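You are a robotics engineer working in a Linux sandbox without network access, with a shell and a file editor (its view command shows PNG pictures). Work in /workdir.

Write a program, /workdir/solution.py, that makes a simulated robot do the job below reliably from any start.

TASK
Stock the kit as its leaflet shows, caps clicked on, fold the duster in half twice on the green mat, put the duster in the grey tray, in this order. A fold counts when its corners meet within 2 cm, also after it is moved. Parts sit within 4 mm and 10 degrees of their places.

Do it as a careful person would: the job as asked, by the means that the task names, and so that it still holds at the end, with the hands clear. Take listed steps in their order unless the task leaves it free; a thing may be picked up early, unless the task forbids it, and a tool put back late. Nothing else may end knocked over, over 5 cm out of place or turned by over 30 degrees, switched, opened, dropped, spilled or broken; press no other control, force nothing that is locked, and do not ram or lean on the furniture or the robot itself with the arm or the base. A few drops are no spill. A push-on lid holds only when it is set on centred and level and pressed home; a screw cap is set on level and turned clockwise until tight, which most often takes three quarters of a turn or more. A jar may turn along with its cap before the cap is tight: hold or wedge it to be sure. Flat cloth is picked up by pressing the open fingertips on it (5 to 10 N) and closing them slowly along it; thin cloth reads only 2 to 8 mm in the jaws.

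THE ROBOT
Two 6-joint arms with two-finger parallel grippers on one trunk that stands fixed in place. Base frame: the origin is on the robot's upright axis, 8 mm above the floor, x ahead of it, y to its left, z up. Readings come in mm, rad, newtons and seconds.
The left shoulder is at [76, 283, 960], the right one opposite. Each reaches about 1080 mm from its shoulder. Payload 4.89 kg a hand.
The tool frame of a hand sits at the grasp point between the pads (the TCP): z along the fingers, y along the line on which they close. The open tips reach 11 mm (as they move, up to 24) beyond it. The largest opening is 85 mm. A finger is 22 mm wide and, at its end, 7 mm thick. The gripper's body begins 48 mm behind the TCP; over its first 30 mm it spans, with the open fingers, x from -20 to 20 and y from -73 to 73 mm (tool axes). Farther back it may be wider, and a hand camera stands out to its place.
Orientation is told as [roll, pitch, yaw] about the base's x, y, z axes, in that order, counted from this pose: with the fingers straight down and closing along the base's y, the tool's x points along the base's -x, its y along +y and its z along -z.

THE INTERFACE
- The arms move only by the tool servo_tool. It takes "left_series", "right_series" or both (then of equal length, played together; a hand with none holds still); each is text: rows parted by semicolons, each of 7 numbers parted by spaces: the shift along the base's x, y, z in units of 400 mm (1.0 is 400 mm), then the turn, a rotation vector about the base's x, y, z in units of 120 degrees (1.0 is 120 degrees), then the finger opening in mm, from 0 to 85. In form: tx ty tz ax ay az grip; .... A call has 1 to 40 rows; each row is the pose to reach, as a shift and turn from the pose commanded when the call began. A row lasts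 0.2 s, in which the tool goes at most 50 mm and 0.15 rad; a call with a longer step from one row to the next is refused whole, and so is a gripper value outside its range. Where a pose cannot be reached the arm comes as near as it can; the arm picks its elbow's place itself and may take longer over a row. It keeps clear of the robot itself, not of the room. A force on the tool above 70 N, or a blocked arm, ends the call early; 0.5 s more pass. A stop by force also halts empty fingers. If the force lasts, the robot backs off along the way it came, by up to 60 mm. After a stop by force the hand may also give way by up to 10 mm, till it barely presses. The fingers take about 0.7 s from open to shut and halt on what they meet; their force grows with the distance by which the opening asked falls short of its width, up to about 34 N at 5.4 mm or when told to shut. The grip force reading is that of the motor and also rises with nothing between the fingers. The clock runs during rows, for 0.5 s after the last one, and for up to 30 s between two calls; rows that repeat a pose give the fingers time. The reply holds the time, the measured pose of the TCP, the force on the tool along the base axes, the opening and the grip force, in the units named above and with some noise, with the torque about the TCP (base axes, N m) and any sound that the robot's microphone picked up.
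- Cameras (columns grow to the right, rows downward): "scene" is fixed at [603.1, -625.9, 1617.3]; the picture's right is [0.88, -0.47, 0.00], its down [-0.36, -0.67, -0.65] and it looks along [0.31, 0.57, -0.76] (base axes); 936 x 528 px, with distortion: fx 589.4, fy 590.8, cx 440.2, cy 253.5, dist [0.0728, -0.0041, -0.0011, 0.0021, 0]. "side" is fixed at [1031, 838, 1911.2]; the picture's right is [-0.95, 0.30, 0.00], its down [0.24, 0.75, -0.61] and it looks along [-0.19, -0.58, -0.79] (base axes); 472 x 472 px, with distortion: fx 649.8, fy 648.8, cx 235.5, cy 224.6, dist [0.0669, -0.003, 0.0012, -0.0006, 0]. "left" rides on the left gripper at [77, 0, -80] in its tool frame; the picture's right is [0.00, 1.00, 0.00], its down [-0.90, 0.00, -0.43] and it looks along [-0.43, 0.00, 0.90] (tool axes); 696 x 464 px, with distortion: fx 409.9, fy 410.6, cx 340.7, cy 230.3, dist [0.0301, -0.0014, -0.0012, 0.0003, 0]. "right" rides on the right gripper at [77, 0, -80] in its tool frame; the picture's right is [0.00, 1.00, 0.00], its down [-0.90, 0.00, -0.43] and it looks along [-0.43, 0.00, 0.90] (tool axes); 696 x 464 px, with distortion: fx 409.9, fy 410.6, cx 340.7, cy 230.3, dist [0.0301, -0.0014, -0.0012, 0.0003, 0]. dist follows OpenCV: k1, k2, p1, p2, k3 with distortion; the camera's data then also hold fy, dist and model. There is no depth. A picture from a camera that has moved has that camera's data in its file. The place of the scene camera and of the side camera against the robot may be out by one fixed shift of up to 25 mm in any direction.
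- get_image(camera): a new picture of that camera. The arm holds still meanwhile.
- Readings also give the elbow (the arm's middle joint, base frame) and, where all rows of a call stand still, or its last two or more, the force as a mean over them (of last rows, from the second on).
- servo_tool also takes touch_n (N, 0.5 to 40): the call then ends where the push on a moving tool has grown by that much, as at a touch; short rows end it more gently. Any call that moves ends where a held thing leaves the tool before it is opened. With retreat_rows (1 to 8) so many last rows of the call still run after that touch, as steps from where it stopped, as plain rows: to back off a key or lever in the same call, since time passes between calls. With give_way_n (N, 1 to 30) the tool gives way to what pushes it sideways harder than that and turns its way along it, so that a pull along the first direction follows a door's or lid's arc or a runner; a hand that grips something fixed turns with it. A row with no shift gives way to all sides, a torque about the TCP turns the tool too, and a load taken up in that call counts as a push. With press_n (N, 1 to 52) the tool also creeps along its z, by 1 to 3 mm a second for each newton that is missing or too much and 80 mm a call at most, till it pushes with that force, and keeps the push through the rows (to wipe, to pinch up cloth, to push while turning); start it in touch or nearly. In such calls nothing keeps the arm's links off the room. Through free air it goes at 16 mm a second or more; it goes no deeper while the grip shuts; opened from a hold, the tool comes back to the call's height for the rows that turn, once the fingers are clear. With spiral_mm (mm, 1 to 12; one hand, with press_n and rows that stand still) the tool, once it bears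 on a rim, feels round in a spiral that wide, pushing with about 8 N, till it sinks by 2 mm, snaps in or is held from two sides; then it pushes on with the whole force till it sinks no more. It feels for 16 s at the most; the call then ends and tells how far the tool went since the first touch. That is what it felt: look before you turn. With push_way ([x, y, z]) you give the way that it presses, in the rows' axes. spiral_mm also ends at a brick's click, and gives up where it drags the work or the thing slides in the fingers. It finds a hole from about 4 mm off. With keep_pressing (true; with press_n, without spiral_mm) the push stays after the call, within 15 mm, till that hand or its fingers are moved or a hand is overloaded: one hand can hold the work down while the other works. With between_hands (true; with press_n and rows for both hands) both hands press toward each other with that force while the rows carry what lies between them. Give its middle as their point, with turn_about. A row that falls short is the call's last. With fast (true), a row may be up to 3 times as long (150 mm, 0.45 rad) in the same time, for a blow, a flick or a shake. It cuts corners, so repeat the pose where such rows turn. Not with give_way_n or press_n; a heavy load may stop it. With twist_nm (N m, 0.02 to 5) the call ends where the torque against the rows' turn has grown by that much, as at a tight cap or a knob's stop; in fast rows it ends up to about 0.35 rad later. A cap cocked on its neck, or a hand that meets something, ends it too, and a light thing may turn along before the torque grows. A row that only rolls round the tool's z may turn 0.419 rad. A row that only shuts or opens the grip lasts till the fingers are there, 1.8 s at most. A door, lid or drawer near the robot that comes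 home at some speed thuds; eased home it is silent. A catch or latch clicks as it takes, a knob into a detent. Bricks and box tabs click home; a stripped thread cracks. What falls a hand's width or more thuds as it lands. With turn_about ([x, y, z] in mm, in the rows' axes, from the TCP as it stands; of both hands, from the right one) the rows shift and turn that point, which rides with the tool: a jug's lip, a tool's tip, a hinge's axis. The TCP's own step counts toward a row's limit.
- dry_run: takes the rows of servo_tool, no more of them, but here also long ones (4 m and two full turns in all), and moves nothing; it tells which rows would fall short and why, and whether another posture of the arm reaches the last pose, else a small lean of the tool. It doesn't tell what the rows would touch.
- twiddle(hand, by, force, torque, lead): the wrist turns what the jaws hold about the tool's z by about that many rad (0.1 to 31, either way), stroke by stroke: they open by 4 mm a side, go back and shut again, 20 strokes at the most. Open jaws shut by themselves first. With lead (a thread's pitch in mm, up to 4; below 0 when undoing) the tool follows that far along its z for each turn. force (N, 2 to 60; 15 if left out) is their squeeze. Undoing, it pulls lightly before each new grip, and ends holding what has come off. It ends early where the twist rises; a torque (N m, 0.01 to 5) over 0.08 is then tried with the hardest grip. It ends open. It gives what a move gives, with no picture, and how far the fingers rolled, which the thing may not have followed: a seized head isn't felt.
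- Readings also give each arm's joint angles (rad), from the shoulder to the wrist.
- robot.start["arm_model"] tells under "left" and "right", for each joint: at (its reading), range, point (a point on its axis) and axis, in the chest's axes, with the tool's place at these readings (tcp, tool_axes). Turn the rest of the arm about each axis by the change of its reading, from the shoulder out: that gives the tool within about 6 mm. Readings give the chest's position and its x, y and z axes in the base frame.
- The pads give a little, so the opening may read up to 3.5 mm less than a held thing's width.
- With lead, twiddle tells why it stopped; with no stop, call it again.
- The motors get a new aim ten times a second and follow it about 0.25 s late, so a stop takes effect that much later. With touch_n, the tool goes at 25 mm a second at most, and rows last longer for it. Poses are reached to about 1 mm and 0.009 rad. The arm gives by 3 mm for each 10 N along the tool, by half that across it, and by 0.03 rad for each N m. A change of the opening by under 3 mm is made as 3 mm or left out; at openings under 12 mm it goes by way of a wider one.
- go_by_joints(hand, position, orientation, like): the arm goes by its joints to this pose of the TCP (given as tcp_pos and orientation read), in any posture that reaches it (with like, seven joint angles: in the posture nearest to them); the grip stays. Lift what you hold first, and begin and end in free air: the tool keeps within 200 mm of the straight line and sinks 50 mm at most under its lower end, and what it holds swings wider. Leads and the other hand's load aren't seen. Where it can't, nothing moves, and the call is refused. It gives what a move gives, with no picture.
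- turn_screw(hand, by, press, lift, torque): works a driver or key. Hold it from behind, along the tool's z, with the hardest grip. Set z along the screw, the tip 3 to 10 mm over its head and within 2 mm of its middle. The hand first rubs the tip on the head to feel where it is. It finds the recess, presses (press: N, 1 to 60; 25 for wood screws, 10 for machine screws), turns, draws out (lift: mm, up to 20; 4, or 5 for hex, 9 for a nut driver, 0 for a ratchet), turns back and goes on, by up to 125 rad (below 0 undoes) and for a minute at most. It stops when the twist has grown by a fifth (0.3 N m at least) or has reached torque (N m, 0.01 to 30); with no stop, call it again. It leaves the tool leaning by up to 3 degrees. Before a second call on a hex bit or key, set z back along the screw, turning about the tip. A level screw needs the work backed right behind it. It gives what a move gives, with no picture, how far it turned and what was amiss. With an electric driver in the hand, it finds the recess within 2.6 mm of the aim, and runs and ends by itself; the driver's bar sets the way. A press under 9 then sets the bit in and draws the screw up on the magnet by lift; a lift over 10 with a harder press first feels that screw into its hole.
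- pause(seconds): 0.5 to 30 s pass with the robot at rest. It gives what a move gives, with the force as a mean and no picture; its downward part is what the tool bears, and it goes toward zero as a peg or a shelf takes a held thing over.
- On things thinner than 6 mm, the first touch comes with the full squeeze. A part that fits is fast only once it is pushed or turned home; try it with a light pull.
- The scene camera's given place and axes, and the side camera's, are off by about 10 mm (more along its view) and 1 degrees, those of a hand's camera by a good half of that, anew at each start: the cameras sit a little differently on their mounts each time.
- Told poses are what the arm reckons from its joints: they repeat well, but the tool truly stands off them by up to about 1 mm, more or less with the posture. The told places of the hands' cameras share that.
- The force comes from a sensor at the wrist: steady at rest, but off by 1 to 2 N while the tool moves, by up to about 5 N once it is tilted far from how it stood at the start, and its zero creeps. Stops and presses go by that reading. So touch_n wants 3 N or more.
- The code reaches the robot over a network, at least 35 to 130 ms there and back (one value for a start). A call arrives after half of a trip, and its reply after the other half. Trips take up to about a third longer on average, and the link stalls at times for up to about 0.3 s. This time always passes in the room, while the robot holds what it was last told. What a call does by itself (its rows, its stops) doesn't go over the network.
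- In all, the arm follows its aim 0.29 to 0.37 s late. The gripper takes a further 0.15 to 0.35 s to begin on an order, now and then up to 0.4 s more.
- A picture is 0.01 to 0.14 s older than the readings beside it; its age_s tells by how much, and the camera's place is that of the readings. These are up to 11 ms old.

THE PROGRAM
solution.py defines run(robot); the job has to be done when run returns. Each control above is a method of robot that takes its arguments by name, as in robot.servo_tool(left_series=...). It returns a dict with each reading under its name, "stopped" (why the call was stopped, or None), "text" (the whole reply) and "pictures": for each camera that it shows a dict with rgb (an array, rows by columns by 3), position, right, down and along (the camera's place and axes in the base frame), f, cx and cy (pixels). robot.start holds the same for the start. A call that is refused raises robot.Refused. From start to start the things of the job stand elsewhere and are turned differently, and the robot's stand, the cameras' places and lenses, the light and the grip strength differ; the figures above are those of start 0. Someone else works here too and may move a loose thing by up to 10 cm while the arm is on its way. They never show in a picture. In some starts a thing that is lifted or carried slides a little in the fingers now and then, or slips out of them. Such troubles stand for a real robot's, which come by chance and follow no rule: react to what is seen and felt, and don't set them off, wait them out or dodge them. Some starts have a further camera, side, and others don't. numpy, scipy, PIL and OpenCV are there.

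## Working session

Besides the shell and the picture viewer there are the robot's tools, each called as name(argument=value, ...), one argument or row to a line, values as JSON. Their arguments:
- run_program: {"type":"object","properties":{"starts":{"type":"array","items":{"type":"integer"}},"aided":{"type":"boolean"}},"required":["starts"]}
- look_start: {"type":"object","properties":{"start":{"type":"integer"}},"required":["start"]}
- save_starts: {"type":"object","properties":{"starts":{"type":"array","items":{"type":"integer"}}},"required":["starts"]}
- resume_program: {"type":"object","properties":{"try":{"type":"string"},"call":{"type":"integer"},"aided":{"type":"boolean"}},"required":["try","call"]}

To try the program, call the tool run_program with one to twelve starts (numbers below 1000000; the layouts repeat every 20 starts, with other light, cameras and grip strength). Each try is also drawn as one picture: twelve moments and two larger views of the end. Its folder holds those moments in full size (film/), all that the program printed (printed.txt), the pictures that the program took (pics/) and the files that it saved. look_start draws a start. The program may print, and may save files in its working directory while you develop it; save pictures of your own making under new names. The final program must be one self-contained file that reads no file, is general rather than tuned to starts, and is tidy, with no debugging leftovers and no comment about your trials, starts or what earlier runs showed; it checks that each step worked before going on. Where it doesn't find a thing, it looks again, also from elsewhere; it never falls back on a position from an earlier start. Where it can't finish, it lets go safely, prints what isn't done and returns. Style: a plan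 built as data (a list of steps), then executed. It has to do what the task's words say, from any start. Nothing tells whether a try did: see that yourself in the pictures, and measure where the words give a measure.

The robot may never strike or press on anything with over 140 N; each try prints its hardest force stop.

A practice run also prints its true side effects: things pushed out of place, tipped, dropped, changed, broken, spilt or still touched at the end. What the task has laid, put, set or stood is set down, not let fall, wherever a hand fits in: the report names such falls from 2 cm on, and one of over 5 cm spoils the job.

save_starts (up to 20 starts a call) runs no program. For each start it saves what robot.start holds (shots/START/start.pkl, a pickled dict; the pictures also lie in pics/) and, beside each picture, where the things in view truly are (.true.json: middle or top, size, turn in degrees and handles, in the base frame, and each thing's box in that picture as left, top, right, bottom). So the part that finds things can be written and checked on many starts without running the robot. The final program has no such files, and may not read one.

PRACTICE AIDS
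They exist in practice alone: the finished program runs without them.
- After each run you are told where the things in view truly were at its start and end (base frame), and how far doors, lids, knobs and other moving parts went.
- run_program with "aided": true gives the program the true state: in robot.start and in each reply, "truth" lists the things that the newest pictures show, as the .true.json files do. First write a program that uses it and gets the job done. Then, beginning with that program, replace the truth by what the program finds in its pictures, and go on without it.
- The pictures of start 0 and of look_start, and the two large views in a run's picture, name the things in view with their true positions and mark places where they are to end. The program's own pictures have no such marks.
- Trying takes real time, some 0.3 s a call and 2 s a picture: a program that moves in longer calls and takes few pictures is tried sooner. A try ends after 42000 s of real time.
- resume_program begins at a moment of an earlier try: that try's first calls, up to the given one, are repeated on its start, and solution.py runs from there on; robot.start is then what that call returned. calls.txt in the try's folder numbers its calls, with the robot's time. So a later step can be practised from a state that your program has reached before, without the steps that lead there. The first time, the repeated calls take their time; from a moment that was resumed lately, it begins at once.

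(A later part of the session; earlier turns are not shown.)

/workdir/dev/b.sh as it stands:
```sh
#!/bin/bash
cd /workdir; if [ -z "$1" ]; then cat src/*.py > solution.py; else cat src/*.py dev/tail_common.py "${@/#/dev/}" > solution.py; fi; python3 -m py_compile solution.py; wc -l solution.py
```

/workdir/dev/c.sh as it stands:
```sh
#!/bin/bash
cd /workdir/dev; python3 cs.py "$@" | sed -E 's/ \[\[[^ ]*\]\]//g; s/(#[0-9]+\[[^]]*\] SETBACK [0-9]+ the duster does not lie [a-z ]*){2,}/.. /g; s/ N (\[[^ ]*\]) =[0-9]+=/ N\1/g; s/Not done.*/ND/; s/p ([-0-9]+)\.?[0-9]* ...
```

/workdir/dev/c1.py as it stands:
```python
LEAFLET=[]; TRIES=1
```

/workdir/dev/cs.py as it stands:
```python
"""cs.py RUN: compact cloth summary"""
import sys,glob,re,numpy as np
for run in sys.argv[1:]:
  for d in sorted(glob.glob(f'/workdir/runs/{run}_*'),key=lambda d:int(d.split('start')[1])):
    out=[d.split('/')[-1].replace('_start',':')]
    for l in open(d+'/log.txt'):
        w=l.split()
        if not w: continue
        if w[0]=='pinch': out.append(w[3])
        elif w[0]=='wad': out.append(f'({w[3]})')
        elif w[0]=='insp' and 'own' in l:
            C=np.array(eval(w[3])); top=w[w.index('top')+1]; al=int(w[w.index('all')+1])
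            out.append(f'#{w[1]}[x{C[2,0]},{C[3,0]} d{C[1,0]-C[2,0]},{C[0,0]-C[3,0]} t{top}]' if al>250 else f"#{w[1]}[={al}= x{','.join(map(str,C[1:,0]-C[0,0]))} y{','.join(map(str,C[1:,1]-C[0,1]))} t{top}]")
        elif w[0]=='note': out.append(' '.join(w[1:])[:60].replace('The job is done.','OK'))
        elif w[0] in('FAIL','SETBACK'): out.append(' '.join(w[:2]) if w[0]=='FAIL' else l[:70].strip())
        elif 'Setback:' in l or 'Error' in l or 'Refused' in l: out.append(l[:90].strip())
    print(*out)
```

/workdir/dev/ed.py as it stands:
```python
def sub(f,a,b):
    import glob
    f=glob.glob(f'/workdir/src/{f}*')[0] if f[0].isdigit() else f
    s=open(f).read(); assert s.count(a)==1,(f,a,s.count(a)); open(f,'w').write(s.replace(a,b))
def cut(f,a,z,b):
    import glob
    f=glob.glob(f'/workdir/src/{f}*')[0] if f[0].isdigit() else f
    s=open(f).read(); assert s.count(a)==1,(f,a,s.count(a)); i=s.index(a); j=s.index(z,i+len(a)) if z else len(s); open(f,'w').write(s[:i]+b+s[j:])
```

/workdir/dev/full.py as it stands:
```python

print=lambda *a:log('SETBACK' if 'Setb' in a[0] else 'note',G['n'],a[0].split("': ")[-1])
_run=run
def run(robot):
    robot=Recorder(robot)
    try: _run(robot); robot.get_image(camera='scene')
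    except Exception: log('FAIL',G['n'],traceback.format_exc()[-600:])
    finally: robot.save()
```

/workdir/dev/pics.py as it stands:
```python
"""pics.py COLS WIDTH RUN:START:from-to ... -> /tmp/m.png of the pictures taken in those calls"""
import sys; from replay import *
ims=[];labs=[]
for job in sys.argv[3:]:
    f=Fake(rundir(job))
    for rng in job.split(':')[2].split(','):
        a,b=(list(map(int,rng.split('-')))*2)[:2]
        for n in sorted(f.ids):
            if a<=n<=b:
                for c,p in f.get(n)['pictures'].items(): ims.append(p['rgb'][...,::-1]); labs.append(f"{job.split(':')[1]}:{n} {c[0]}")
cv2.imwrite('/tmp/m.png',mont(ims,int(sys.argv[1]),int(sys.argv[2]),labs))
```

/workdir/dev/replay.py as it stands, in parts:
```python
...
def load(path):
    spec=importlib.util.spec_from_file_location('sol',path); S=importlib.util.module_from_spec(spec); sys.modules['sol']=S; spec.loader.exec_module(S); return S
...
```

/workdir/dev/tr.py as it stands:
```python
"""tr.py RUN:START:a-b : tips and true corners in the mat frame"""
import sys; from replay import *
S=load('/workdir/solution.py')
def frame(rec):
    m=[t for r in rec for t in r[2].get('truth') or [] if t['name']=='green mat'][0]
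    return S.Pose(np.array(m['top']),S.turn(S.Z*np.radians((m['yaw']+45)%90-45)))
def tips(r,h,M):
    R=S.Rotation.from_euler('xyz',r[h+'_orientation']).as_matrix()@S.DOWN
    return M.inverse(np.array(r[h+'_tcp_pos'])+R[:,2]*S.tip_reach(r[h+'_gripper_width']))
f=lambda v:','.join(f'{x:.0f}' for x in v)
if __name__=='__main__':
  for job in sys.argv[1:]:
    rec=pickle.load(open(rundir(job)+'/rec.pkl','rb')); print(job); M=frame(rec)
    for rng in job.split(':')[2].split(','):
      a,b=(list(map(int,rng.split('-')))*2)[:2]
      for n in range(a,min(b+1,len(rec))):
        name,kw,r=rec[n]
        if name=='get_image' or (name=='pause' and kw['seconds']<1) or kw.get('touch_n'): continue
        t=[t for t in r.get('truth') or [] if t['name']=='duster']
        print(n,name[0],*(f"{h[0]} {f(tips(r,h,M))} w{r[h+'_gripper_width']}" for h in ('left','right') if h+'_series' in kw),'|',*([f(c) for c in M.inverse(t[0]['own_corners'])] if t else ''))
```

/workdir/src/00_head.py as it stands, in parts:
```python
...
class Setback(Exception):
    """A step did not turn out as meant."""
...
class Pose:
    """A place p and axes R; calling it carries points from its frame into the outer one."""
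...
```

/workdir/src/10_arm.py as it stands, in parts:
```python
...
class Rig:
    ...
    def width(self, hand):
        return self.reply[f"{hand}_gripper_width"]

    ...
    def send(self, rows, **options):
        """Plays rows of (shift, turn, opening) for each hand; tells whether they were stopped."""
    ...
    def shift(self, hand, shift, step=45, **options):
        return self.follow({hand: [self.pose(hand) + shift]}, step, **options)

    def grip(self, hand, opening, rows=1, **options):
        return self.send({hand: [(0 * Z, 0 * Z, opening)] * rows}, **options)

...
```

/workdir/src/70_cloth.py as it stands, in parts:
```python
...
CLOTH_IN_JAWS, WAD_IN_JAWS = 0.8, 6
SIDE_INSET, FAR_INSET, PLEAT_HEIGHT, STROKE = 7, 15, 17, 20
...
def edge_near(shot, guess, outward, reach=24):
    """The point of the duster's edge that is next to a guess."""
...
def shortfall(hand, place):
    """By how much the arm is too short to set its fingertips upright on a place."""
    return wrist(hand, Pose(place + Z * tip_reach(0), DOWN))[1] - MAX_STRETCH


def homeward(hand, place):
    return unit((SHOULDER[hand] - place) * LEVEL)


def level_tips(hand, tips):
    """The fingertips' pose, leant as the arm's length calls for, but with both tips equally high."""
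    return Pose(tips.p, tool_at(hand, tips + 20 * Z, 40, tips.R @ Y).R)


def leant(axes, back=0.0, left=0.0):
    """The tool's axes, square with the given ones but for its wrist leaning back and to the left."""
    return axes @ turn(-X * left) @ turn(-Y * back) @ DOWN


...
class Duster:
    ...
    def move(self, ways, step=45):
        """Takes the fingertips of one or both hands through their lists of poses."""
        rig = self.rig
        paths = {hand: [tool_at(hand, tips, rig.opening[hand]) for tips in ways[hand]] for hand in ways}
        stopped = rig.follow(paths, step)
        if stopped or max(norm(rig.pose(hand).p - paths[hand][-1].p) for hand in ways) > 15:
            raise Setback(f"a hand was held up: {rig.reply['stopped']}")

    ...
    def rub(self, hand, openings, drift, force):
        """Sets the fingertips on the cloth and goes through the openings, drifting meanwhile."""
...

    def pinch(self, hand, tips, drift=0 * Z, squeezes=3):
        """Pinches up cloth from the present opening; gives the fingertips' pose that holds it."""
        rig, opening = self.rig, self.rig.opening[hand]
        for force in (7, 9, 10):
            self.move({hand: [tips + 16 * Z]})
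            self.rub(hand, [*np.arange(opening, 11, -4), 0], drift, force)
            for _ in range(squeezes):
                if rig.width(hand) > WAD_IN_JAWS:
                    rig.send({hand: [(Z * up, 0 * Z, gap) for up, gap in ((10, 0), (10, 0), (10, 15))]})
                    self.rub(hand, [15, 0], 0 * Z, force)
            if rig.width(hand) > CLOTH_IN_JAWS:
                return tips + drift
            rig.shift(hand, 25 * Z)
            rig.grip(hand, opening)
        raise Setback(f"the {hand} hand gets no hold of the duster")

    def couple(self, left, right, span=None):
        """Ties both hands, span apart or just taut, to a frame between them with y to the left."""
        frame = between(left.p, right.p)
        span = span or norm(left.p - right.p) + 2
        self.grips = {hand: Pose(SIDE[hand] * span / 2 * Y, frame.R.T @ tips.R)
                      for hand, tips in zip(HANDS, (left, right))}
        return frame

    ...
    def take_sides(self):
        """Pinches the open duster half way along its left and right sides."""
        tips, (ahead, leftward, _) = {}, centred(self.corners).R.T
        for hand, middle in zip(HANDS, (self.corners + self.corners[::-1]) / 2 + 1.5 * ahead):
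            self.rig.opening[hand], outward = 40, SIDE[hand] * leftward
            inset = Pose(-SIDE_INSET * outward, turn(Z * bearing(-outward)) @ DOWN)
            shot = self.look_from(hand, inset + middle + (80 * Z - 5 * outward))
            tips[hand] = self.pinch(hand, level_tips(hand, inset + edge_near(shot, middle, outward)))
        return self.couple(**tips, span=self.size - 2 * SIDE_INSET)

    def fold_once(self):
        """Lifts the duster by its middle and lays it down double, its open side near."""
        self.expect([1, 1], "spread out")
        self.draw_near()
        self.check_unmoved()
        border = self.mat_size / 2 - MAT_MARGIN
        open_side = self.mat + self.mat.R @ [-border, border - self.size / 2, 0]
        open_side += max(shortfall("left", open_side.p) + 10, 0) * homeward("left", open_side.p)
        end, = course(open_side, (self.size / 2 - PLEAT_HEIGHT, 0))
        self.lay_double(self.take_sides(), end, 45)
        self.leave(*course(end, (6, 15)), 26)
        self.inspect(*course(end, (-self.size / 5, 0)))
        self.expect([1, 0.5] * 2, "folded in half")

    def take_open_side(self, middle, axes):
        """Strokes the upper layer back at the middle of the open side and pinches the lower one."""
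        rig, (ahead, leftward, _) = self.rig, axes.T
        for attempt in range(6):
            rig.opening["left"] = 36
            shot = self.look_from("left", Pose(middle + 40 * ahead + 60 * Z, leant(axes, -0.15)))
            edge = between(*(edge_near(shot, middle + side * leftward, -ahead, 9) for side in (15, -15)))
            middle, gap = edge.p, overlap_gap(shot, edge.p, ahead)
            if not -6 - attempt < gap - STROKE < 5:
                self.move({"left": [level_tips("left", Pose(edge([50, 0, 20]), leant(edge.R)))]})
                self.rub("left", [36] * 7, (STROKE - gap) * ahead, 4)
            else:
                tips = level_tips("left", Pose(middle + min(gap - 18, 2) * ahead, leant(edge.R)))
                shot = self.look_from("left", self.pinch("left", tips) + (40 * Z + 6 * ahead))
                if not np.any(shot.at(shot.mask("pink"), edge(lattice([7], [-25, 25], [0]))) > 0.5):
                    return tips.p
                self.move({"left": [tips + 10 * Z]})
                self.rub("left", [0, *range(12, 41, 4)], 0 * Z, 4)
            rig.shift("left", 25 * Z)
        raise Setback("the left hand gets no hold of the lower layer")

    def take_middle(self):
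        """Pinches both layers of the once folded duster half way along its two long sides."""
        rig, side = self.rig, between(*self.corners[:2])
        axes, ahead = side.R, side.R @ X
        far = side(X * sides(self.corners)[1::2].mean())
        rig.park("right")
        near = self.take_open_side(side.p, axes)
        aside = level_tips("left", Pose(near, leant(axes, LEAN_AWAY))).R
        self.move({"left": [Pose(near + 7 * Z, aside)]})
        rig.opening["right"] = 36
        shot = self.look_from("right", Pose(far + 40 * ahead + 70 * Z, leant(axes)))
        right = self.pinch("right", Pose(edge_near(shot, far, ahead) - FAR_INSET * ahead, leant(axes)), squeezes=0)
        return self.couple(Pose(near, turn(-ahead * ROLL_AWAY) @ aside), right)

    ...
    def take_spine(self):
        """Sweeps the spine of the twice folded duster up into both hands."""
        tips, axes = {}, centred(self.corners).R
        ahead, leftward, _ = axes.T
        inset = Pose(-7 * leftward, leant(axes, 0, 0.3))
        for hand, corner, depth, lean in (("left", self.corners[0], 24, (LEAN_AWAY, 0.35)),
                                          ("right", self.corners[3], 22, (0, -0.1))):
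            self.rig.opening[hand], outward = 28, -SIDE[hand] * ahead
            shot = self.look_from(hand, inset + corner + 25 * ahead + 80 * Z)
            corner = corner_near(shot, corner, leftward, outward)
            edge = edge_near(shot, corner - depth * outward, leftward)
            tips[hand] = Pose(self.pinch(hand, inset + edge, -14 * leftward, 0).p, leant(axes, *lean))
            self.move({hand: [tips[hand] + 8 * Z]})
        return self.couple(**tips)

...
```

```bash
cd /workdir/dev; python3 tr.py 059:15:348-356; python3 - <<'E'
import pickle
r=pickle.load(open('/workdir/runs/059_start15/rec.pkl','rb'))
print(r[353][2]['text']); print(r[352][2]['text'])
for k,v in r[353][1].items(): print(k,v.split(';')[::6], len(v.split(';')))
E
```

```text
059:15:348-356
348 s r -13,-97,15 w40.5 | -217,210,2 -178,-126,1 150,-79,1 85,237,1
350 s r -12,-97,2 w3.2 | -216,207,2 -166,-129,1 142,-84,1 85,237,1
351 s l -275,236,167 w2.4 r -275,-80,164 w2.4 | -280,248,12 -276,-88,7 -274,-86,10 -269,242,18
352 p | -279,247,12 -273,-89,7 -272,-86,10 -267,242,18
353 s l -81,235,26 w2.4 r -81,-81,11 w1.9 | -231,250,6 -235,-89,2 -231,-88,1 -214,245,4
355 s l -80,238,27 w40.5 r -80,-81,13 w40.5 | -230,249,6 -235,-88,2 -230,-88,1 -212,246,5
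356 s l -314,905,310 w40.5 | -230,248,10 -235,-88,2 -230,-88,1 -212,246,6
time_s: 609.7
left_tcp_pos: [782.5, -81.7, 777.2]
left_orientation: [0.005, -0.002, -1.455]
left_ft_force: [-5.8, -2.5, 25.9]
left_torque: [0.05, 0.21, 0.06]
left_gripper_width: 2.4
left_gripper_force: 37.8
left_joint angles: [0.454, 1.171, 0.0, 0.675, 1.852, 1.573, -1.002]
left_elbow: [409.0, 242.1, 1125.0]
right_tcp_pos: [827.3, -394.5, 762.8]
right_orientation: [0.002, 0.002, 1.679]
right_ft_force: [-1.2, -0.5, 0.3]
right_torque: [0.05, -0.12, 0.05]
right_gripper_width: 1.9
right_gripper_force: 37.9
right_joint angles: [-0.141, 0.899, 0.0, 1.269, 2.166, 1.573, -1.82]
right_elbow: [389.9, -460.0, 1224.2]
left joints allow a turn about the tool's z of: [1.92, -4.014]
right joints allow a turn about the tool's z of: [4.887, -1.222]
chest position: [-0.8, -0.0, 960.1]
chest axes: [[1.0, 0.0, 0.0008], [0.0, 1.0, 0.0], [-0.0008, 0.0, 1.0]]
time_s: 603.0
left_tcp_pos: [591.2, -107.3, 917.8]
left_orientation: [-0.004, -0.003, -1.459]
left_ft_force: [-0.2, 0.1, -1.0]
left_mean force: [-0.19, -0.07, -0.84]
left_torque: [-0.02, -0.01, 0.04]
left_gripper_width: 2.4
left_gripper_force: 37.7
left_joint angles: [0.6, 0.679, 0.0, 1.232, 1.911, 1.566, -0.859]
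left_elbow: [276.0, 264.0, 1290.9]
right_tcp_pos: [635.3, -420.5, 914.8]
right_orientation: [0.0, 0.0, 1.693]
right_ft_force: [0.3, -0.5, -0.1]
right_mean force: [0.35, -0.29, -0.06]
right_torque: [0.1, 0.02, 0.03]
right_gripper_width: 2.4
right_gripper_force: 37.5
right_joint angles: [-0.236, 0.305, 0.0, 1.826, 2.131, 1.573, -1.929]
right_elbow: [186.1, -443.1, 1365.0]
chest position: [-0.1, 0.2, 959.8]
chest axes: [[1.0, 0.0, 0.0], [0.0, 1.0, 0.0], [0.0, 0.0, 1.0]]
left_series ['-0.000080 0.001261 -0.010808 0.001638 -0.001736 0.001002 0.000000', '0.105929 0.016421 -0.073276 0.001638 -0.001736 0.001002 0.000000', '0.201140 0.030038 -0.162020 0.001638 -0.001736 0.001002 0.000000', '0.294389 0.043374 -0.263654 0.001638 -0.001736 0.001002 0.000000', '0.395992 0.057904 -0.350246 0.001638 -0.001736 0.001002 0.000000'] 30
right_series ['0.002031 -0.001409 -0.003308 -0.000000 -0.000000 -0.003970 0.000000', '0.108039 0.013752 -0.065776 -0.000000 -0.000000 -0.003970 0.000000', '0.203251 0.027368 -0.154520 -0.000000 -0.000000 -0.003970 0.000000', '0.296500 0.040704 -0.256154 -0.000000 -0.000000 -0.003970 0.000000', '0.398102 0.055234 -0.342746 -0.000000 -0.000000 -0.003970 0.000000'] 30
```

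```bash
cd /workdir/dev; python3 - <<'E'
from ed import *
sub('70','''        open_side += max(shortfall("left", open_side.p) + 10, 0) * homeward("left", open_side.p)
''','''        open_side += self.mat.R @ [-0.85, 0.5, 0] * np.clip(shortfall("left", open_side.p) + 10, 0, 28)
''')
E
./b.sh c_common.py full.py c1.py
```

```text
1729 solution.py
```

run_program(
  starts=[15,35,115,1,21,10],
  aided=true,
)

```text
start 15: the program ran to its end; ended at 222 s after 108 calls; force stops 0; side effects: none; picture: runs/060_start15/film.png
truly, at the start (base frame, mm): contact cleaner bottle middle [660.0, 254.0, 767.0], turned -4.0 degrees; screen cleaner bottle middle [595.0, 168.0, 767.0], turned -52.0 degrees; swab tube middle [739.0, 215.0, 767.0], turned 67.0 degrees; soft brush middle [807.0, 264.0, 785.0], turned -89.0 degrees; brass brush middle [867.0, 266.0, 785.0], turned -89.0 degrees; contact pen middle [927.0, 267.0, 782.0], turned -89.0 degrees; bottle cap middle [644.0, 346.0, 736.0], turned 113.0 degrees; bottle cap middle [711.0, 392.0, 736.0], turned 151.0 degrees; bottle cap middle [785.0, 397.0, 736.0], turned -122.0 degrees; pen cap middle [999.0, 341.0, 736.0], turned -83.0 degrees; duster middle [907.0, -286.0, 729.0], its own corners [[698.0, -183.0, 729.0], [795.0, -496.0, 728.0], [1112.0, -384.0, 728.0], [1020.0, -97.0, 728.0]], 96% lying open; green mat top [896.0, -303.0, 727.0], turned -82.0 degrees; grey tray top [780.0, 44.0, 731.0], turned -82.0 degrees; small microphone middle [632.0, 442.0, 742.0], turned -85.0 degrees; spare battery pack middle [600.0, 559.0, 770.0], turned -82.0 degrees; cleaning kit middle [812.0, 49.0, 747.0], turned -82.0 degrees
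truly, at the end (base frame, mm): contact cleaner bottle middle [660.0, 254.0, 767.0], turned -4.0 degrees; screen cleaner bottle middle [595.0, 168.0, 767.0], turned -52.0 degrees; swab tube middle [739.0, 215.0, 767.0], turned 67.0 degrees; soft brush middle [807.0, 264.0, 785.0], turned -89.0 degrees; brass brush middle [867.0, 266.0, 785.0], turned -89.0 degrees; contact pen middle [927.0, 267.0, 782.0], turned -89.0 degrees; bottle cap middle [644.0, 346.0, 736.0], turned 113.0 degrees; bottle cap middle [711.0, 392.0, 736.0], turned 151.0 degrees; bottle cap middle [785.0, 397.0, 736.0], turned -122.0 degrees; pen cap middle [999.0, 341.0, 736.0], turned -83.0 degrees; duster middle [755.0, -278.0, 730.0], its own corners [[648.0, -134.0, 731.0], [693.0, -444.0, 730.0], [697.0, -451.0, 728.0], [658.0, -127.0, 728.0]], 49% lying open; green mat top [896.0, -303.0, 727.0], turned -82.0 degrees; grey tray top [780.0, 44.0, 731.0], turned -82.0 degrees; spare battery pack middle [651.0, 566.0, 770.0], turned -82.0 degrees; small microphone middle [632.0, 442.0, 742.0], turned -85.0 degrees; spare battery pack middle [703.0, 573.0, 770.0], turned -82.0 degrees

start 35: the program ran to its end; ended at 259 s after 131 calls; force stops 0; side effects: none; picture: runs/060_start35/film.png
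truly, at the start (base frame, mm): contact cleaner bottle middle [490.0, 381.0, 780.0], turned -4.0 degrees; screen cleaner bottle middle [425.0, 295.0, 780.0], turned -52.0 degrees; swab tube middle [569.0, 342.0, 780.0], turned 67.0 degrees; soft brush middle [637.0, 391.0, 798.0], turned -89.0 degrees; brass brush middle [697.0, 393.0, 798.0], turned -89.0 degrees; contact pen middle [757.0, 394.0, 795.0], turned -89.0 degrees; bottle cap middle [474.0, 474.0, 749.0], turned 113.0 degrees; bottle cap middle [541.0, 520.0, 749.0], turned 151.0 degrees; bottle cap middle [615.0, 524.0, 749.0], turned -122.0 degrees; pen cap middle [829.0, 468.0, 749.0], turned -83.0 degrees; duster middle [737.0, -159.0, 743.0], its own corners [[529.0, -56.0, 742.0], [625.0, -369.0, 742.0], [942.0, -257.0, 742.0], [850.0, 30.0, 742.0]], 96% lying open; green mat top [726.0, -176.0, 741.0], turned -82.0 degrees; grey tray top [610.0, 171.0, 744.0], turned -82.0 degrees; brush holder middle [697.0, 393.0, 754.0], turned -89.0 degrees; small microphone middle [573.0, 585.0, 755.0], turned -80.0 degrees; small microphone middle [462.0, 569.0, 755.0], turned -85.0 degrees
truly, at the end (base frame, mm): contact cleaner bottle middle [490.0, 381.0, 780.0], turned -4.0 degrees; screen cleaner bottle middle [425.0, 295.0, 780.0], turned -52.0 degrees; swab tube middle [569.0, 342.0, 780.0], turned 67.0 degrees; soft brush middle [637.0, 391.0, 798.0], turned -89.0 degrees; brass brush middle [697.0, 393.0, 798.0], turned -89.0 degrees; contact pen middle [757.0, 394.0, 795.0], turned -89.0 degrees; bottle cap middle [474.0, 474.0, 749.0], turned 113.0 degrees; bottle cap middle [541.0, 520.0, 749.0], turned 151.0 degrees; bottle cap middle [615.0, 524.0, 749.0], turned -122.0 degrees; pen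 cap middle [829.0, 468.0, 749.0], turned -83.0 degrees; duster middle [602.0, 161.0, 748.0], its own corners [[544.0, 70.0, 745.0], [541.0, 65.0, 749.0], [546.0, 64.0, 748.0], [549.0, 66.0, 746.0]], 26% lying open; green mat top [726.0, -176.0, 741.0], turned -82.0 degrees; grey tray top [610.0, 171.0, 744.0], turned -82.0 degrees; small microphone middle [462.0, 569.0, 755.0], turned -85.0 degrees; spare battery pack middle [430.0, 686.0, 783.0], turned -82.0 degrees; spare battery pack middle [481.0, 693.0, 783.0], turned -82.0 degrees

start 115: the program ran to its end; ended at 300 s after 142 calls; force stops 0; side effects: none; picture: runs/060_start115/film.png
truly, at the start (base frame, mm): contact cleaner bottle middle [660.0, 254.0, 766.0], turned -4.0 degrees; screen cleaner bottle middle [595.0, 168.0, 766.0], turned -52.0 degrees; swab tube middle [739.0, 215.0, 766.0], turned 67.0 degrees; soft brush middle [807.0, 264.0, 784.0], turned -89.0 degrees; brass brush middle [867.0, 266.0, 784.0], turned -89.0 degrees; contact pen middle [927.0, 267.0, 781.0], turned -89.0 degrees; bottle cap middle [644.0, 346.0, 735.0], turned 113.0 degrees; bottle cap middle [711.0, 392.0, 735.0], turned 151.0 degrees; bottle cap middle [785.0, 397.0, 735.0], turned -122.0 degrees; pen cap middle [999.0, 341.0, 735.0], turned -83.0 degrees; duster middle [907.0, -286.0, 729.0], its own corners [[698.0, -183.0, 728.0], [795.0, -496.0, 728.0], [1112.0, -384.0, 728.0], [1020.0, -97.0, 728.0]], 96% lying open; green mat top [896.0, -303.0, 727.0], turned -82.0 degrees; grey tray top [780.0, 44.0, 730.0], turned -82.0 degrees; small microphone middle [632.0, 442.0, 741.0], turned -85.0 degrees; spare battery pack middle [600.0, 559.0, 769.0], turned -82.0 degrees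; small microphone middle [743.0, 458.0, 741.0], turned -80.0 degrees
truly, at the end (base frame, mm): contact cleaner bottle middle [660.0, 254.0, 766.0], turned -4.0 degrees; screen cleaner bottle middle [595.0, 168.0, 766.0], turned -52.0 degrees; swab tube middle [739.0, 215.0, 766.0], turned 67.0 degrees; soft brush middle [807.0, 264.0, 784.0], turned -89.0 degrees; brass brush middle [867.0, 266.0, 784.0], turned -89.0 degrees; contact pen middle [927.0, 267.0, 781.0], turned -89.0 degrees; bottle cap middle [644.0, 346.0, 735.0], turned 113.0 degrees; bottle cap middle [711.0, 392.0, 735.0], turned 151.0 degrees; bottle cap middle [785.0, 397.0, 735.0], turned -122.0 degrees; pen cap middle [999.0, 341.0, 735.0], turned -83.0 degrees; duster middle [768.0, 26.0, 735.0], its own corners [[707.0, -63.0, 731.0], [690.0, -55.0, 736.0], [701.0, -66.0, 735.0], [704.0, -65.0, 733.0]], 26% lying open; green mat top [896.0, -303.0, 727.0], turned -82.0 degrees; grey tray top [780.0, 44.0, 730.0], turned -82.0 degrees; spare battery pack middle [600.0, 559.0, 769.0], turned -82.0 degrees; spare battery pack middle [651.0, 566.0, 769.0], turned -82.0 degrees; small microphone middle [632.0, 442.0, 741.0], turned -85.0 degrees

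start 1: the program ran to its end; ended at 254 s after 131 calls; force stops 0; side effects: none; picture: runs/060_start1/film.png
truly, at the start (base frame, mm): contact cleaner bottle middle [485.0, 470.0, 781.0], turned 19.0 degrees; screen cleaner bottle middle [426.0, 365.0, 781.0], turned 105.0 degrees; swab tube middle [719.0, 436.0, 781.0], turned 166.0 degrees; soft brush middle [657.0, 338.0, 799.0], turned -74.0 degrees; brass brush middle [715.0, 355.0, 799.0], turned -74.0 degrees; contact pen middle [773.0, 372.0, 796.0], turned -74.0 degrees; bottle cap middle [758.0, 480.0, 750.0], turned -77.0 degrees; bottle cap middle [663.0, 447.0, 750.0], turned 92.0 degrees; bottle cap middle [477.0, 319.0, 750.0], turned 87.0 degrees; pen cap middle [581.0, 407.0, 750.0], turned 158.0 degrees; duster middle [745.0, -162.0, 743.0], its own corners [[536.0, -59.0, 743.0], [633.0, -371.0, 742.0], [950.0, -260.0, 743.0], [858.0, 28.0, 742.0]], 96% lying open; green mat top [731.0, -179.0, 742.0], turned -83.0 degrees; grey tray top [621.0, 170.0, 745.0], turned -83.0 degrees; small microphone middle [590.0, 585.0, 756.0], turned -81.0 degrees; tall battery pack middle [603.0, 707.0, 803.0], turned -83.0 degrees; small microphone middle [479.0, 570.0, 756.0], turned -86.0 degrees
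truly, at the end (base frame, mm): contact cleaner bottle middle [485.0, 470.0, 781.0], turned 19.0 degrees; screen cleaner bottle middle [426.0, 365.0, 781.0], turned 105.0 degrees; swab tube middle [719.0, 436.0, 781.0], turned 166.0 degrees; soft brush middle [657.0, 338.0, 799.0], turned -74.0 degrees; brass brush middle [715.0, 355.0, 799.0], turned -74.0 degrees; contact pen middle [773.0, 372.0, 796.0], turned -74.0 degrees; bottle cap middle [758.0, 480.0, 750.0], turned -77.0 degrees; bottle cap middle [663.0, 447.0, 750.0], turned 92.0 degrees; bottle cap middle [477.0, 319.0, 750.0], turned 87.0 degrees; pen cap middle [581.0, 407.0, 750.0], turned 158.0 degrees; duster middle [616.0, 159.0, 748.0], its own corners [[554.0, 66.0, 746.0], [556.0, 62.0, 751.0], [560.0, 63.0, 749.0], [561.0, 64.0, 748.0]], 26% lying open; green mat top [731.0, -179.0, 742.0], turned -83.0 degrees; grey tray top [621.0, 170.0, 745.0], turned -83.0 degrees; small microphone middle [479.0, 570.0, 756.0], turned -86.0 degrees; spare battery pack middle [448.0, 687.0, 784.0], turned -83.0 degrees; small microphone middle [590.0, 585.0, 756.0], turned -81.0 degrees

start 21: the program ran to its end; ended at 274 s after 131 calls; force stops 0; side effects: none; picture: runs/060_start21/film.png
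truly, at the start (base frame, mm): contact cleaner bottle middle [485.0, 470.0, 769.0], turned 19.0 degrees; screen cleaner bottle middle [426.0, 365.0, 769.0], turned 105.0 degrees; swab tube middle [719.0, 436.0, 769.0], turned 166.0 degrees; soft brush middle [657.0, 338.0, 787.0], turned -74.0 degrees; brass brush middle [715.0, 355.0, 787.0], turned -74.0 degrees; contact pen middle [773.0, 372.0, 784.0], turned -74.0 degrees; bottle cap middle [758.0, 480.0, 738.0], turned -77.0 degrees; bottle cap middle [663.0, 447.0, 738.0], turned 92.0 degrees; bottle cap middle [477.0, 319.0, 738.0], turned 87.0 degrees; pen cap middle [581.0, 407.0, 738.0], turned 158.0 degrees; duster middle [745.0, -162.0, 732.0], its own corners [[536.0, -59.0, 731.0], [633.0, -371.0, 731.0], [950.0, -260.0, 731.0], [858.0, 28.0, 731.0]], 96% lying open; green mat top [731.0, -179.0, 730.0], turned -83.0 degrees; grey tray top [621.0, 170.0, 733.0], turned -83.0 degrees; small microphone middle [479.0, 570.0, 744.0], turned -86.0 degrees; small microphone middle [590.0, 585.0, 744.0], turned -81.0 degrees; spare battery pack middle [448.0, 687.0, 772.0], turned -83.0 degrees
truly, at the end (base frame, mm): contact cleaner bottle middle [485.0, 470.0, 769.0], turned 19.0 degrees; screen cleaner bottle middle [426.0, 365.0, 769.0], turned 105.0 degrees; swab tube middle [719.0, 436.0, 769.0], turned 166.0 degrees; soft brush middle [657.0, 338.0, 787.0], turned -74.0 degrees; brass brush middle [715.0, 355.0, 787.0], turned -74.0 degrees; contact pen middle [773.0, 372.0, 784.0], turned -74.0 degrees; bottle cap middle [758.0, 480.0, 738.0], turned -77.0 degrees; bottle cap middle [663.0, 447.0, 738.0], turned 92.0 degrees; bottle cap middle [477.0, 319.0, 738.0], turned 87.0 degrees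; pen cap middle [581.0, 407.0, 738.0], turned 158.0 degrees; duster middle [614.0, 160.0, 737.0], its own corners [[555.0, 67.0, 734.0], [553.0, 62.0, 739.0], [558.0, 62.0, 738.0], [561.0, 66.0, 736.0]], 26% lying open; green mat top [731.0, -179.0, 730.0], turned -83.0 degrees; grey tray top [621.0, 170.0, 733.0], turned -83.0 degrees; small microphone middle [479.0, 570.0, 744.0], turned -86.0 degrees; spare battery pack middle [448.0, 687.0, 772.0], turned -83.0 degrees; spare battery pack middle [500.0, 694.0, 772.0], turned -83.0 degrees

start 10: the program ran to its end; ended at 301 s after 143 calls; force stops 0; side effects: none; picture: runs/060_start10/film.png
truly, at the start (base frame, mm): contact cleaner bottle middle [713.0, 219.0, 785.0], turned 66.0 degrees; screen cleaner bottle middle [917.0, 216.0, 785.0], turned -80.0 degrees; swab tube middle [872.0, 149.0, 785.0], turned -129.0 degrees; soft brush middle [765.0, 110.0, 803.0], turned -106.0 degrees; brass brush middle [823.0, 93.0, 803.0], turned -106.0 degrees; contact pen middle [880.0, 76.0, 800.0], turned -106.0 degrees; bottle cap middle [650.0, 214.0, 754.0], turned 172.0 degrees; bottle cap middle [638.0, 115.0, 754.0], turned -44.0 degrees; bottle cap middle [586.0, 118.0, 754.0], turned -67.0 degrees; pen cap middle [565.0, -3.0, 754.0], turned 73.0 degrees; duster middle [700.0, -451.0, 747.0], its own corners [[545.0, -277.0, 747.0], [518.0, -603.0, 746.0], [853.0, -618.0, 746.0], [876.0, -317.0, 746.0]], 96% lying open; green mat top [695.0, -442.0, 745.0], turned -102.0 degrees; grey tray top [708.0, -77.0, 749.0], turned -102.0 degrees; cleaning kit middle [739.0, -84.0, 765.0], turned -102.0 degrees; small microphone middle [708.0, 348.0, 760.0], turned -105.0 degrees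; brush holder middle [823.0, 93.0, 759.0], turned -106.0 degrees
truly, at the end (base frame, mm): contact cleaner bottle middle [713.0, 219.0, 785.0], turned 66.0 degrees; screen cleaner bottle middle [917.0, 216.0, 785.0], turned -80.0 degrees; swab tube middle [872.0, 149.0, 785.0], turned -129.0 degrees; soft brush middle [765.0, 110.0, 803.0], turned -106.0 degrees; brass brush middle [823.0, 93.0, 803.0], turned -106.0 degrees; contact pen middle [880.0, 76.0, 800.0], turned -106.0 degrees; bottle cap middle [650.0, 214.0, 754.0], turned 172.0 degrees; bottle cap middle [638.0, 115.0, 754.0], turned -44.0 degrees; bottle cap middle [586.0, 118.0, 754.0], turned -67.0 degrees; pen cap middle [565.0, -3.0, 754.0], turned 73.0 degrees; duster middle [700.0, -84.0, 752.0], its own corners [[610.0, -152.0, 750.0], [611.0, -158.0, 755.0], [616.0, -156.0, 753.0], [616.0, -154.0, 751.0]], 26% lying open; green mat top [695.0, -442.0, 745.0], turned -102.0 degrees; grey tray top [708.0, -77.0, 749.0], turned -102.0 degrees; spare battery pack middle [719.0, 468.0, 788.0], turned -102.0 degrees; spare battery pack middle [769.0, 457.0, 788.0], turned -102.0 degrees; small microphone middle [708.0, 348.0, 760.0], turned -105.0 degrees
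```

```bash
cd /workdir/dev; ./c.sh 060
```

```text
060:1 c0,2 c6,2 3.2 2.9 #57[x-197,-186 d-7,-11 t14] p-1 p21 2.0 3.6 #93[=12= x-7,-2,4 y-8,-10,-7 t19] N[0,0] c3,1 6.0 c-4,1 4.4 #124[=8= x2,6,7 y-4,-4,-3 t18] N[0,0] 130 OK
060:10 #42[x159,107 d-330,-330 t17] c1,0 c4,5 2.7 2.7 #68[x-199,-199 d-7,-6 t11] p-1 p17 2.7 3.6 #105[=12= x-5,0,5 y-10,-9,-4 t16] N[0,0] c0,1 (6.9) 6.9 c-5,0 4.5 #136[=8= x3,7,7 y-6,-3,-1 t16] N[0,0] 142 OK
060:15 #42[x157,106 d-330,-329 t18] c1,1 c6,1 2.4 2.7 #68[x-216,-209 d-5,-13 t16] p-1 p2 p16 SETBACK 101 the left hand gets no hold of the duster 107 ND
060:21 c2,1 c7,3 2.9 2.9 #57[x-192,-189 d-6,-9 t12] p-1 p17 2.1 3.1 #93[=13= x-6,-1,5 y-12,-12,-6 t17] N[0,0] c0,1 4.4 c-5,-1 3.6 #124[=9= x-3,2,5 y-5,-5,-2 t18] N[0,0] 130 OK
060:35 c3,3 c7,3 2.8 2.8 #57[x-194,-194 d-6,-7 t11] p-1 p18 2.5 3.1 #93[=13= x-6,-1,4 y-11,-10,-9 t19] N[0,0] c2,1 4.8 c-7,0 3.6 #124[=9= x-4,1,4 y-4,-6,-5 t20] N[0,0] 130 OK
060:115 #42[x157,105 d-330,-329 t16] c0,0 c6,3 2.8 2.0 #68[x-212,-213 d-6,-7 t12] p-1 p18 1.6 2.4 #104[=11= x-8,-8,-4 y-7,-3,-1 t25] N[0,0] c3,2 (8.8) 8.8 c-2,11 4.0 #135[=19= x-15,-6,-3 y10,-3,-2 t27] N[-10,13] 141 OK
```

```bash
cd /workdir/dev; python3 tr.py 060:15:68-101; rm -f /tmp/m.png; python3 pics.py 3 600 060:15:66-101
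```

```text
060:15:68-101
69 s r -466,-184,322 w84.8 | -224,215,4 -222,-124,3 -218,-123,1 -212,211,1
70 s l -184,44,58 w36.5 | -224,215,4 -222,-124,3 -218,-123,1 -212,211,1
73 s l -176,45,19 w36.5 | -224,215,4 -222,-124,3 -218,-123,1 -212,211,1
75 s l -156,45,4 w36.5 | -223,206,4 -221,-116,2 -219,-119,1 -211,207,1
76 s l -155,45,28 w36.5 | -223,207,4 -221,-117,3 -218,-119,1 -211,207,1
77 s l -186,43,60 w36.5 | -223,207,4 -221,-117,3 -218,-119,1 -211,207,1
80 s l -160,49,19 w36.5 | -223,207,4 -221,-117,3 -218,-119,1 -211,207,1
82 s l -144,49,6 w36.5 | -222,201,3 -221,-111,3 -218,-119,1 -211,206,1
83 s l -143,49,29 w36.5 | -222,202,4 -221,-111,3 -218,-119,1 -211,207,1
84 s l -170,45,59 w36.5 | -222,202,4 -221,-111,3 -218,-119,1 -211,207,1
87 s l -213,44,15 w36.5 | -222,202,4 -221,-111,3 -218,-119,1 -211,207,1
89 s l -213,44,1 w0.0 | -222,202,4 -221,-111,3 -218,-119,1 -211,207,1
90 s l -212,44,22 w0.0 | -222,202,4 -221,-111,3 -218,-119,1 -211,207,1
91 s l -212,44,23 w35.9 | -222,202,4 -221,-111,3 -218,-119,1 -211,207,1
92 s l -213,44,15 w35.9 | -222,202,4 -221,-111,3 -218,-119,1 -211,207,1
94 s l -214,44,1 w0.0 | -222,202,4 -221,-111,3 -218,-119,1 -211,207,1
95 s l -213,45,20 w0.0 | -222,202,4 -221,-111,3 -218,-119,1 -211,207,1
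96 s l -213,45,22 w35.9 | -222,202,4 -221,-111,3 -218,-119,1 -211,207,1
97 s l -213,43,15 w35.9 | -222,202,4 -221,-111,3 -218,-119,1 -211,207,1
99 s l -213,44,1 w0.0 | -222,202,4 -221,-111,3 -218,-119,1 -211,207,1
100 s l -213,44,21 w0.0 | -222,202,4 -221,-111,3 -218,-119,1 -211,207,1
101 s l -213,44,22 w35.9 | -222,202,4 -221,-111,3 -218,-119,1 -211,207,1
```

View /tmp/m.png

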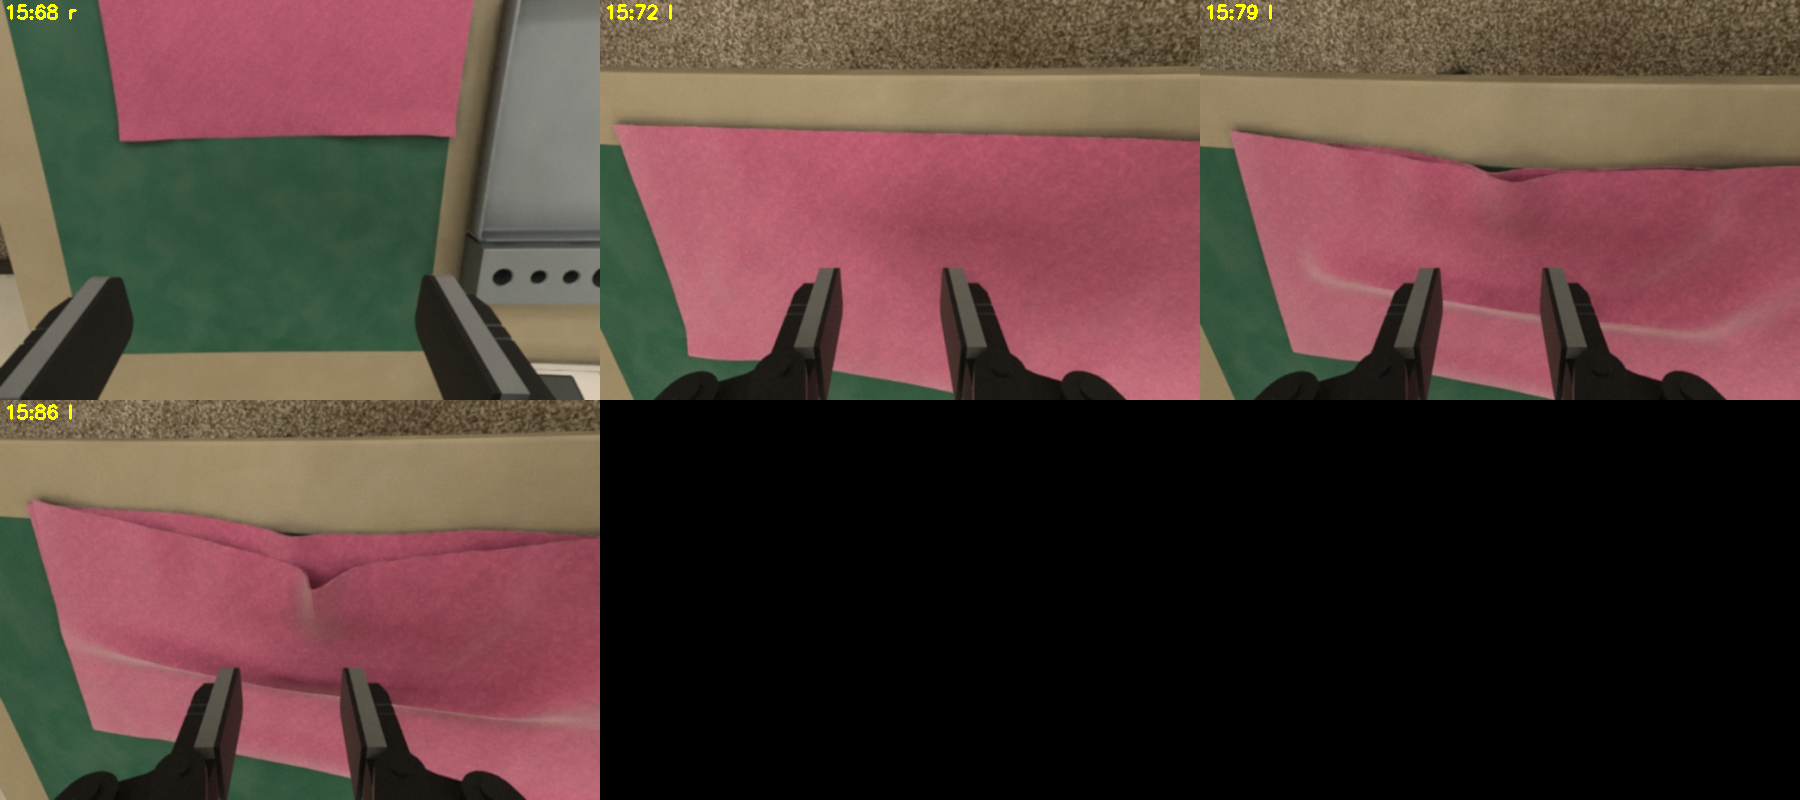

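```bash
cd /workdir/dev; python3 - <<'E'
from ed import *
sub('70','''        open_side += self.mat.R @ [-0.85, 0.5, 0] * np.clip(shortfall("left", open_side.p) + 10, 0, 28)
''','''        lack = max(shortfall("left", open_side.p) + 10, 0)
        open_side += self.mat.R @ [-min(lack, 45), min(lack / 2, 14), 0]
''')
cut('70','    def pinch(','    def couple','''    def pinch(self, hand, tips, inward, sweep=0, squeezes=3):
        """Pinches up cloth, farther inward at each try; gives the fingertips' pose that holds it."""
        rig, opening = self.rig, self.rig.opening[hand]
        for force in (7, 9, 10):
            self.move({hand: [tips + 16 * Z]})
            self.rub(hand, [*np.arange(opening, 11, -4), 0], sweep * inward, force)
            for _ in range(squeezes):
                if rig.width(hand) > WAD_IN_JAWS:
                    rig.send({hand: [(10 * Z, 0 * Z, gap) for gap in (0, 0, 15)]})
                    self.rub(hand, [15, 0], 0 * Z, force)
            if rig.width(hand) > CLOTH_IN_JAWS:
                return tips + sweep * inward
            rig.shift(hand, 25 * Z)
            rig.grip(hand, opening)
            tips += 4 * inward
        raise Setback(f"the {hand} hand gets no hold of the duster")

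''')
sub('70','''            tips[hand] = self.pinch(hand, level_tips(hand, inset + edge_near(shot, middle, outward)))
''','''            spot = level_tips(hand, inset + edge_near(shot, middle, outward))
            tips[hand] = self.pinch(hand, spot, -outward)
''')
sub('70','self.pinch("left", tips) +','self.pinch("left", tips, ahead) +')
sub('70','''        right = self.pinch("right", Pose(edge_near(shot, far, ahead) - FAR_INSET * ahead, leant(axes)), squeezes=0)
''','''        spot = Pose(edge_near(shot, far, ahead) - FAR_INSET * ahead, leant(axes))
        right = self.pinch("right", spot, -ahead, squeezes=0)
''')
sub('70','''            tips[hand] = Pose(self.pinch(hand, inset + edge, -14 * leftward, 0).p, leant(axes, *lean))
''','''            held = self.pinch(hand, inset + edge, -leftward, sweep=14, squeezes=0)
            tips[hand] = Pose(held.p, leant(axes, *lean))
''')
E
python3 undef.py | grep -v "unused local"; ./b.sh c_common.py full.py c1.py; ls /workdir/shots | sort -n | tr '\n' ' '
```

```text
undefined []
unused ['__init__', '__call__', '_', 'run', '__matmul__', '__add__']
1734 solution.py
0 1 2 3 4 5 6 7 8 9 10 11 12 13 14 15 16 17 18 19 40 41 42 43 44 45 46 47 48 49 50 51 52 53 54 55 56 57 58 59 
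```

save_starts(
  starts=[215,315,415,515,615,75,95,135,155,175,195,301,401,501,210,310,213,313,61,81],
)

```text
shots/215: start.pkl, pics/000_scene.true.json, pics/000_right.true.json, pics/000_left.true.json, pics/000_side.true.json
shots/315: start.pkl, pics/000_scene.true.json, pics/000_right.true.json, pics/000_left.true.json, pics/000_side.true.json
shots/415: start.pkl, pics/000_scene.true.json, pics/000_right.true.json, pics/000_left.true.json, pics/000_side.true.json
shots/515: start.pkl, pics/000_scene.true.json, pics/000_right.true.json, pics/000_left.true.json, pics/000_side.true.json
shots/615: start.pkl, pics/000_scene.true.json, pics/000_right.true.json, pics/000_left.true.json, pics/000_side.true.json
shots/75: start.pkl, pics/000_scene.true.json, pics/000_right.true.json, pics/000_left.true.json, pics/000_side.true.json
shots/95: start.pkl, pics/000_scene.true.json, pics/000_right.true.json, pics/000_left.true.json, pics/000_side.true.json
shots/135: start.pkl, pics/000_scene.true.json, pics/000_right.true.json, pics/000_left.true.json, pics/000_side.true.json
shots/155: start.pkl, pics/000_scene.true.json, pics/000_right.true.json, pics/000_left.true.json, pics/000_side.true.json
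shots/175: start.pkl, pics/000_scene.true.json, pics/000_right.true.json, pics/000_left.true.json, pics/000_side.true.json
shots/195: start.pkl, pics/000_scene.true.json, pics/000_right.true.json, pics/000_left.true.json, pics/000_side.true.json
shots/301: start.pkl, pics/000_scene.true.json, pics/000_right.true.json, pics/000_left.true.json, pics/000_side.true.json
shots/401: start.pkl, pics/000_scene.true.json, pics/000_right.true.json, pics/000_left.true.json, pics/000_side.true.json
shots/501: start.pkl, pics/000_scene.true.json, pics/000_right.true.json, pics/000_left.true.json, pics/000_side.true.json
shots/210: start.pkl, pics/000_scene.true.json, pics/000_right.true.json, pics/000_left.true.json, pics/000_side.true.json
shots/310: start.pkl, pics/000_scene.true.json, pics/000_right.true.json, pics/000_left.true.json, pics/000_side.true.json
shots/213: start.pkl, pics/000_scene.true.json, pics/000_right.true.json, pics/000_left.true.json, pics/000_side.true.json
shots/313: start.pkl, pics/000_scene.true.json, pics/000_right.true.json, pics/000_left.true.json, pics/000_side.true.json
shots/61: start.pkl, pics/000_scene.true.json, pics/000_right.true.json, pics/000_left.true.json, pics/000_side.true.json
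shots/81: start.pkl, pics/000_scene.true.json, pics/000_right.true.json, pics/000_left.true.json, pics/000_side.true.json
```

```bash
cd /workdir; python3 - <<'E'
import glob,json,numpy as np
R=[]
for d in glob.glob('shots/*'):
    s=int(d.split('/')[1])
    for f in glob.glob(d+'/**/*.true.json',recursive=True):
        j=json.load(open(f)); j=j if isinstance(j,list) else j.get('things',j)
        m=[t for t in j if t['name']=='green mat']
        if m: p=m[0]['top']; R.append((s%20,s,int(p[0]),int(p[1]),int(np.hypot(p[0]-60,p[1]-420)))); break
for l in range(20): print(l,' '.join(f'{s}:({x},{y}){d}' for L,s,x,y,d in sorted(R) if L==l))
E
```

```text
0 0:(854,-247)1036 40:(753,-199)929
1 1:(731,-179)899 41:(731,-179)899 61:(731,-179)899 81:(731,-179)899 301:(893,-259)1074 401:(731,-179)899 501:(731,-179)899
2 2:(728,-202)912 42:(728,-202)912
3 3:(628,-344)952 43:(628,-344)952
4 4:(727,-81)834 44:(727,-81)834
5 5:(690,63)724 45:(690,63)724
6 6:(831,-250)1021 46:(831,-250)1021
7 7:(801,-260)1005 47:(604,-227)845
8 8:(641,-282)911 48:(641,-282)911
9 9:(690,-104)819 49:(690,-104)819
10 10:(695,-442)1070 50:(695,-442)1070 210:(695,-442)1070 310:(695,-442)1070
11 11:(756,-78)855 51:(756,-78)855
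12 12:(779,-134)907 52:(779,-134)907
13 13:(846,-266)1043 53:(846,-266)1043 213:(631,-329)941 313:(631,-329)941
14 14:(599,-330)923 54:(599,-330)923
15 15:(896,-303)1105 55:(726,-176)893 75:(726,-176)893 95:(726,-176)893 135:(726,-176)893 155:(726,-176)893 175:(726,-176)893 195:(726,-176)893 215:(726,-176)893 315:(726,-176)893 415:(726,-176)893 515:(726,-176)893 615:(726,-176)893
16 16:(707,-277)951 56:(707,-277)951
17 17:(821,-191)975 57:(821,-191)975
18 18:(645,-25)735 58:(645,-25)735
19 19:(834,-206)995 59:(670,-72)783
```

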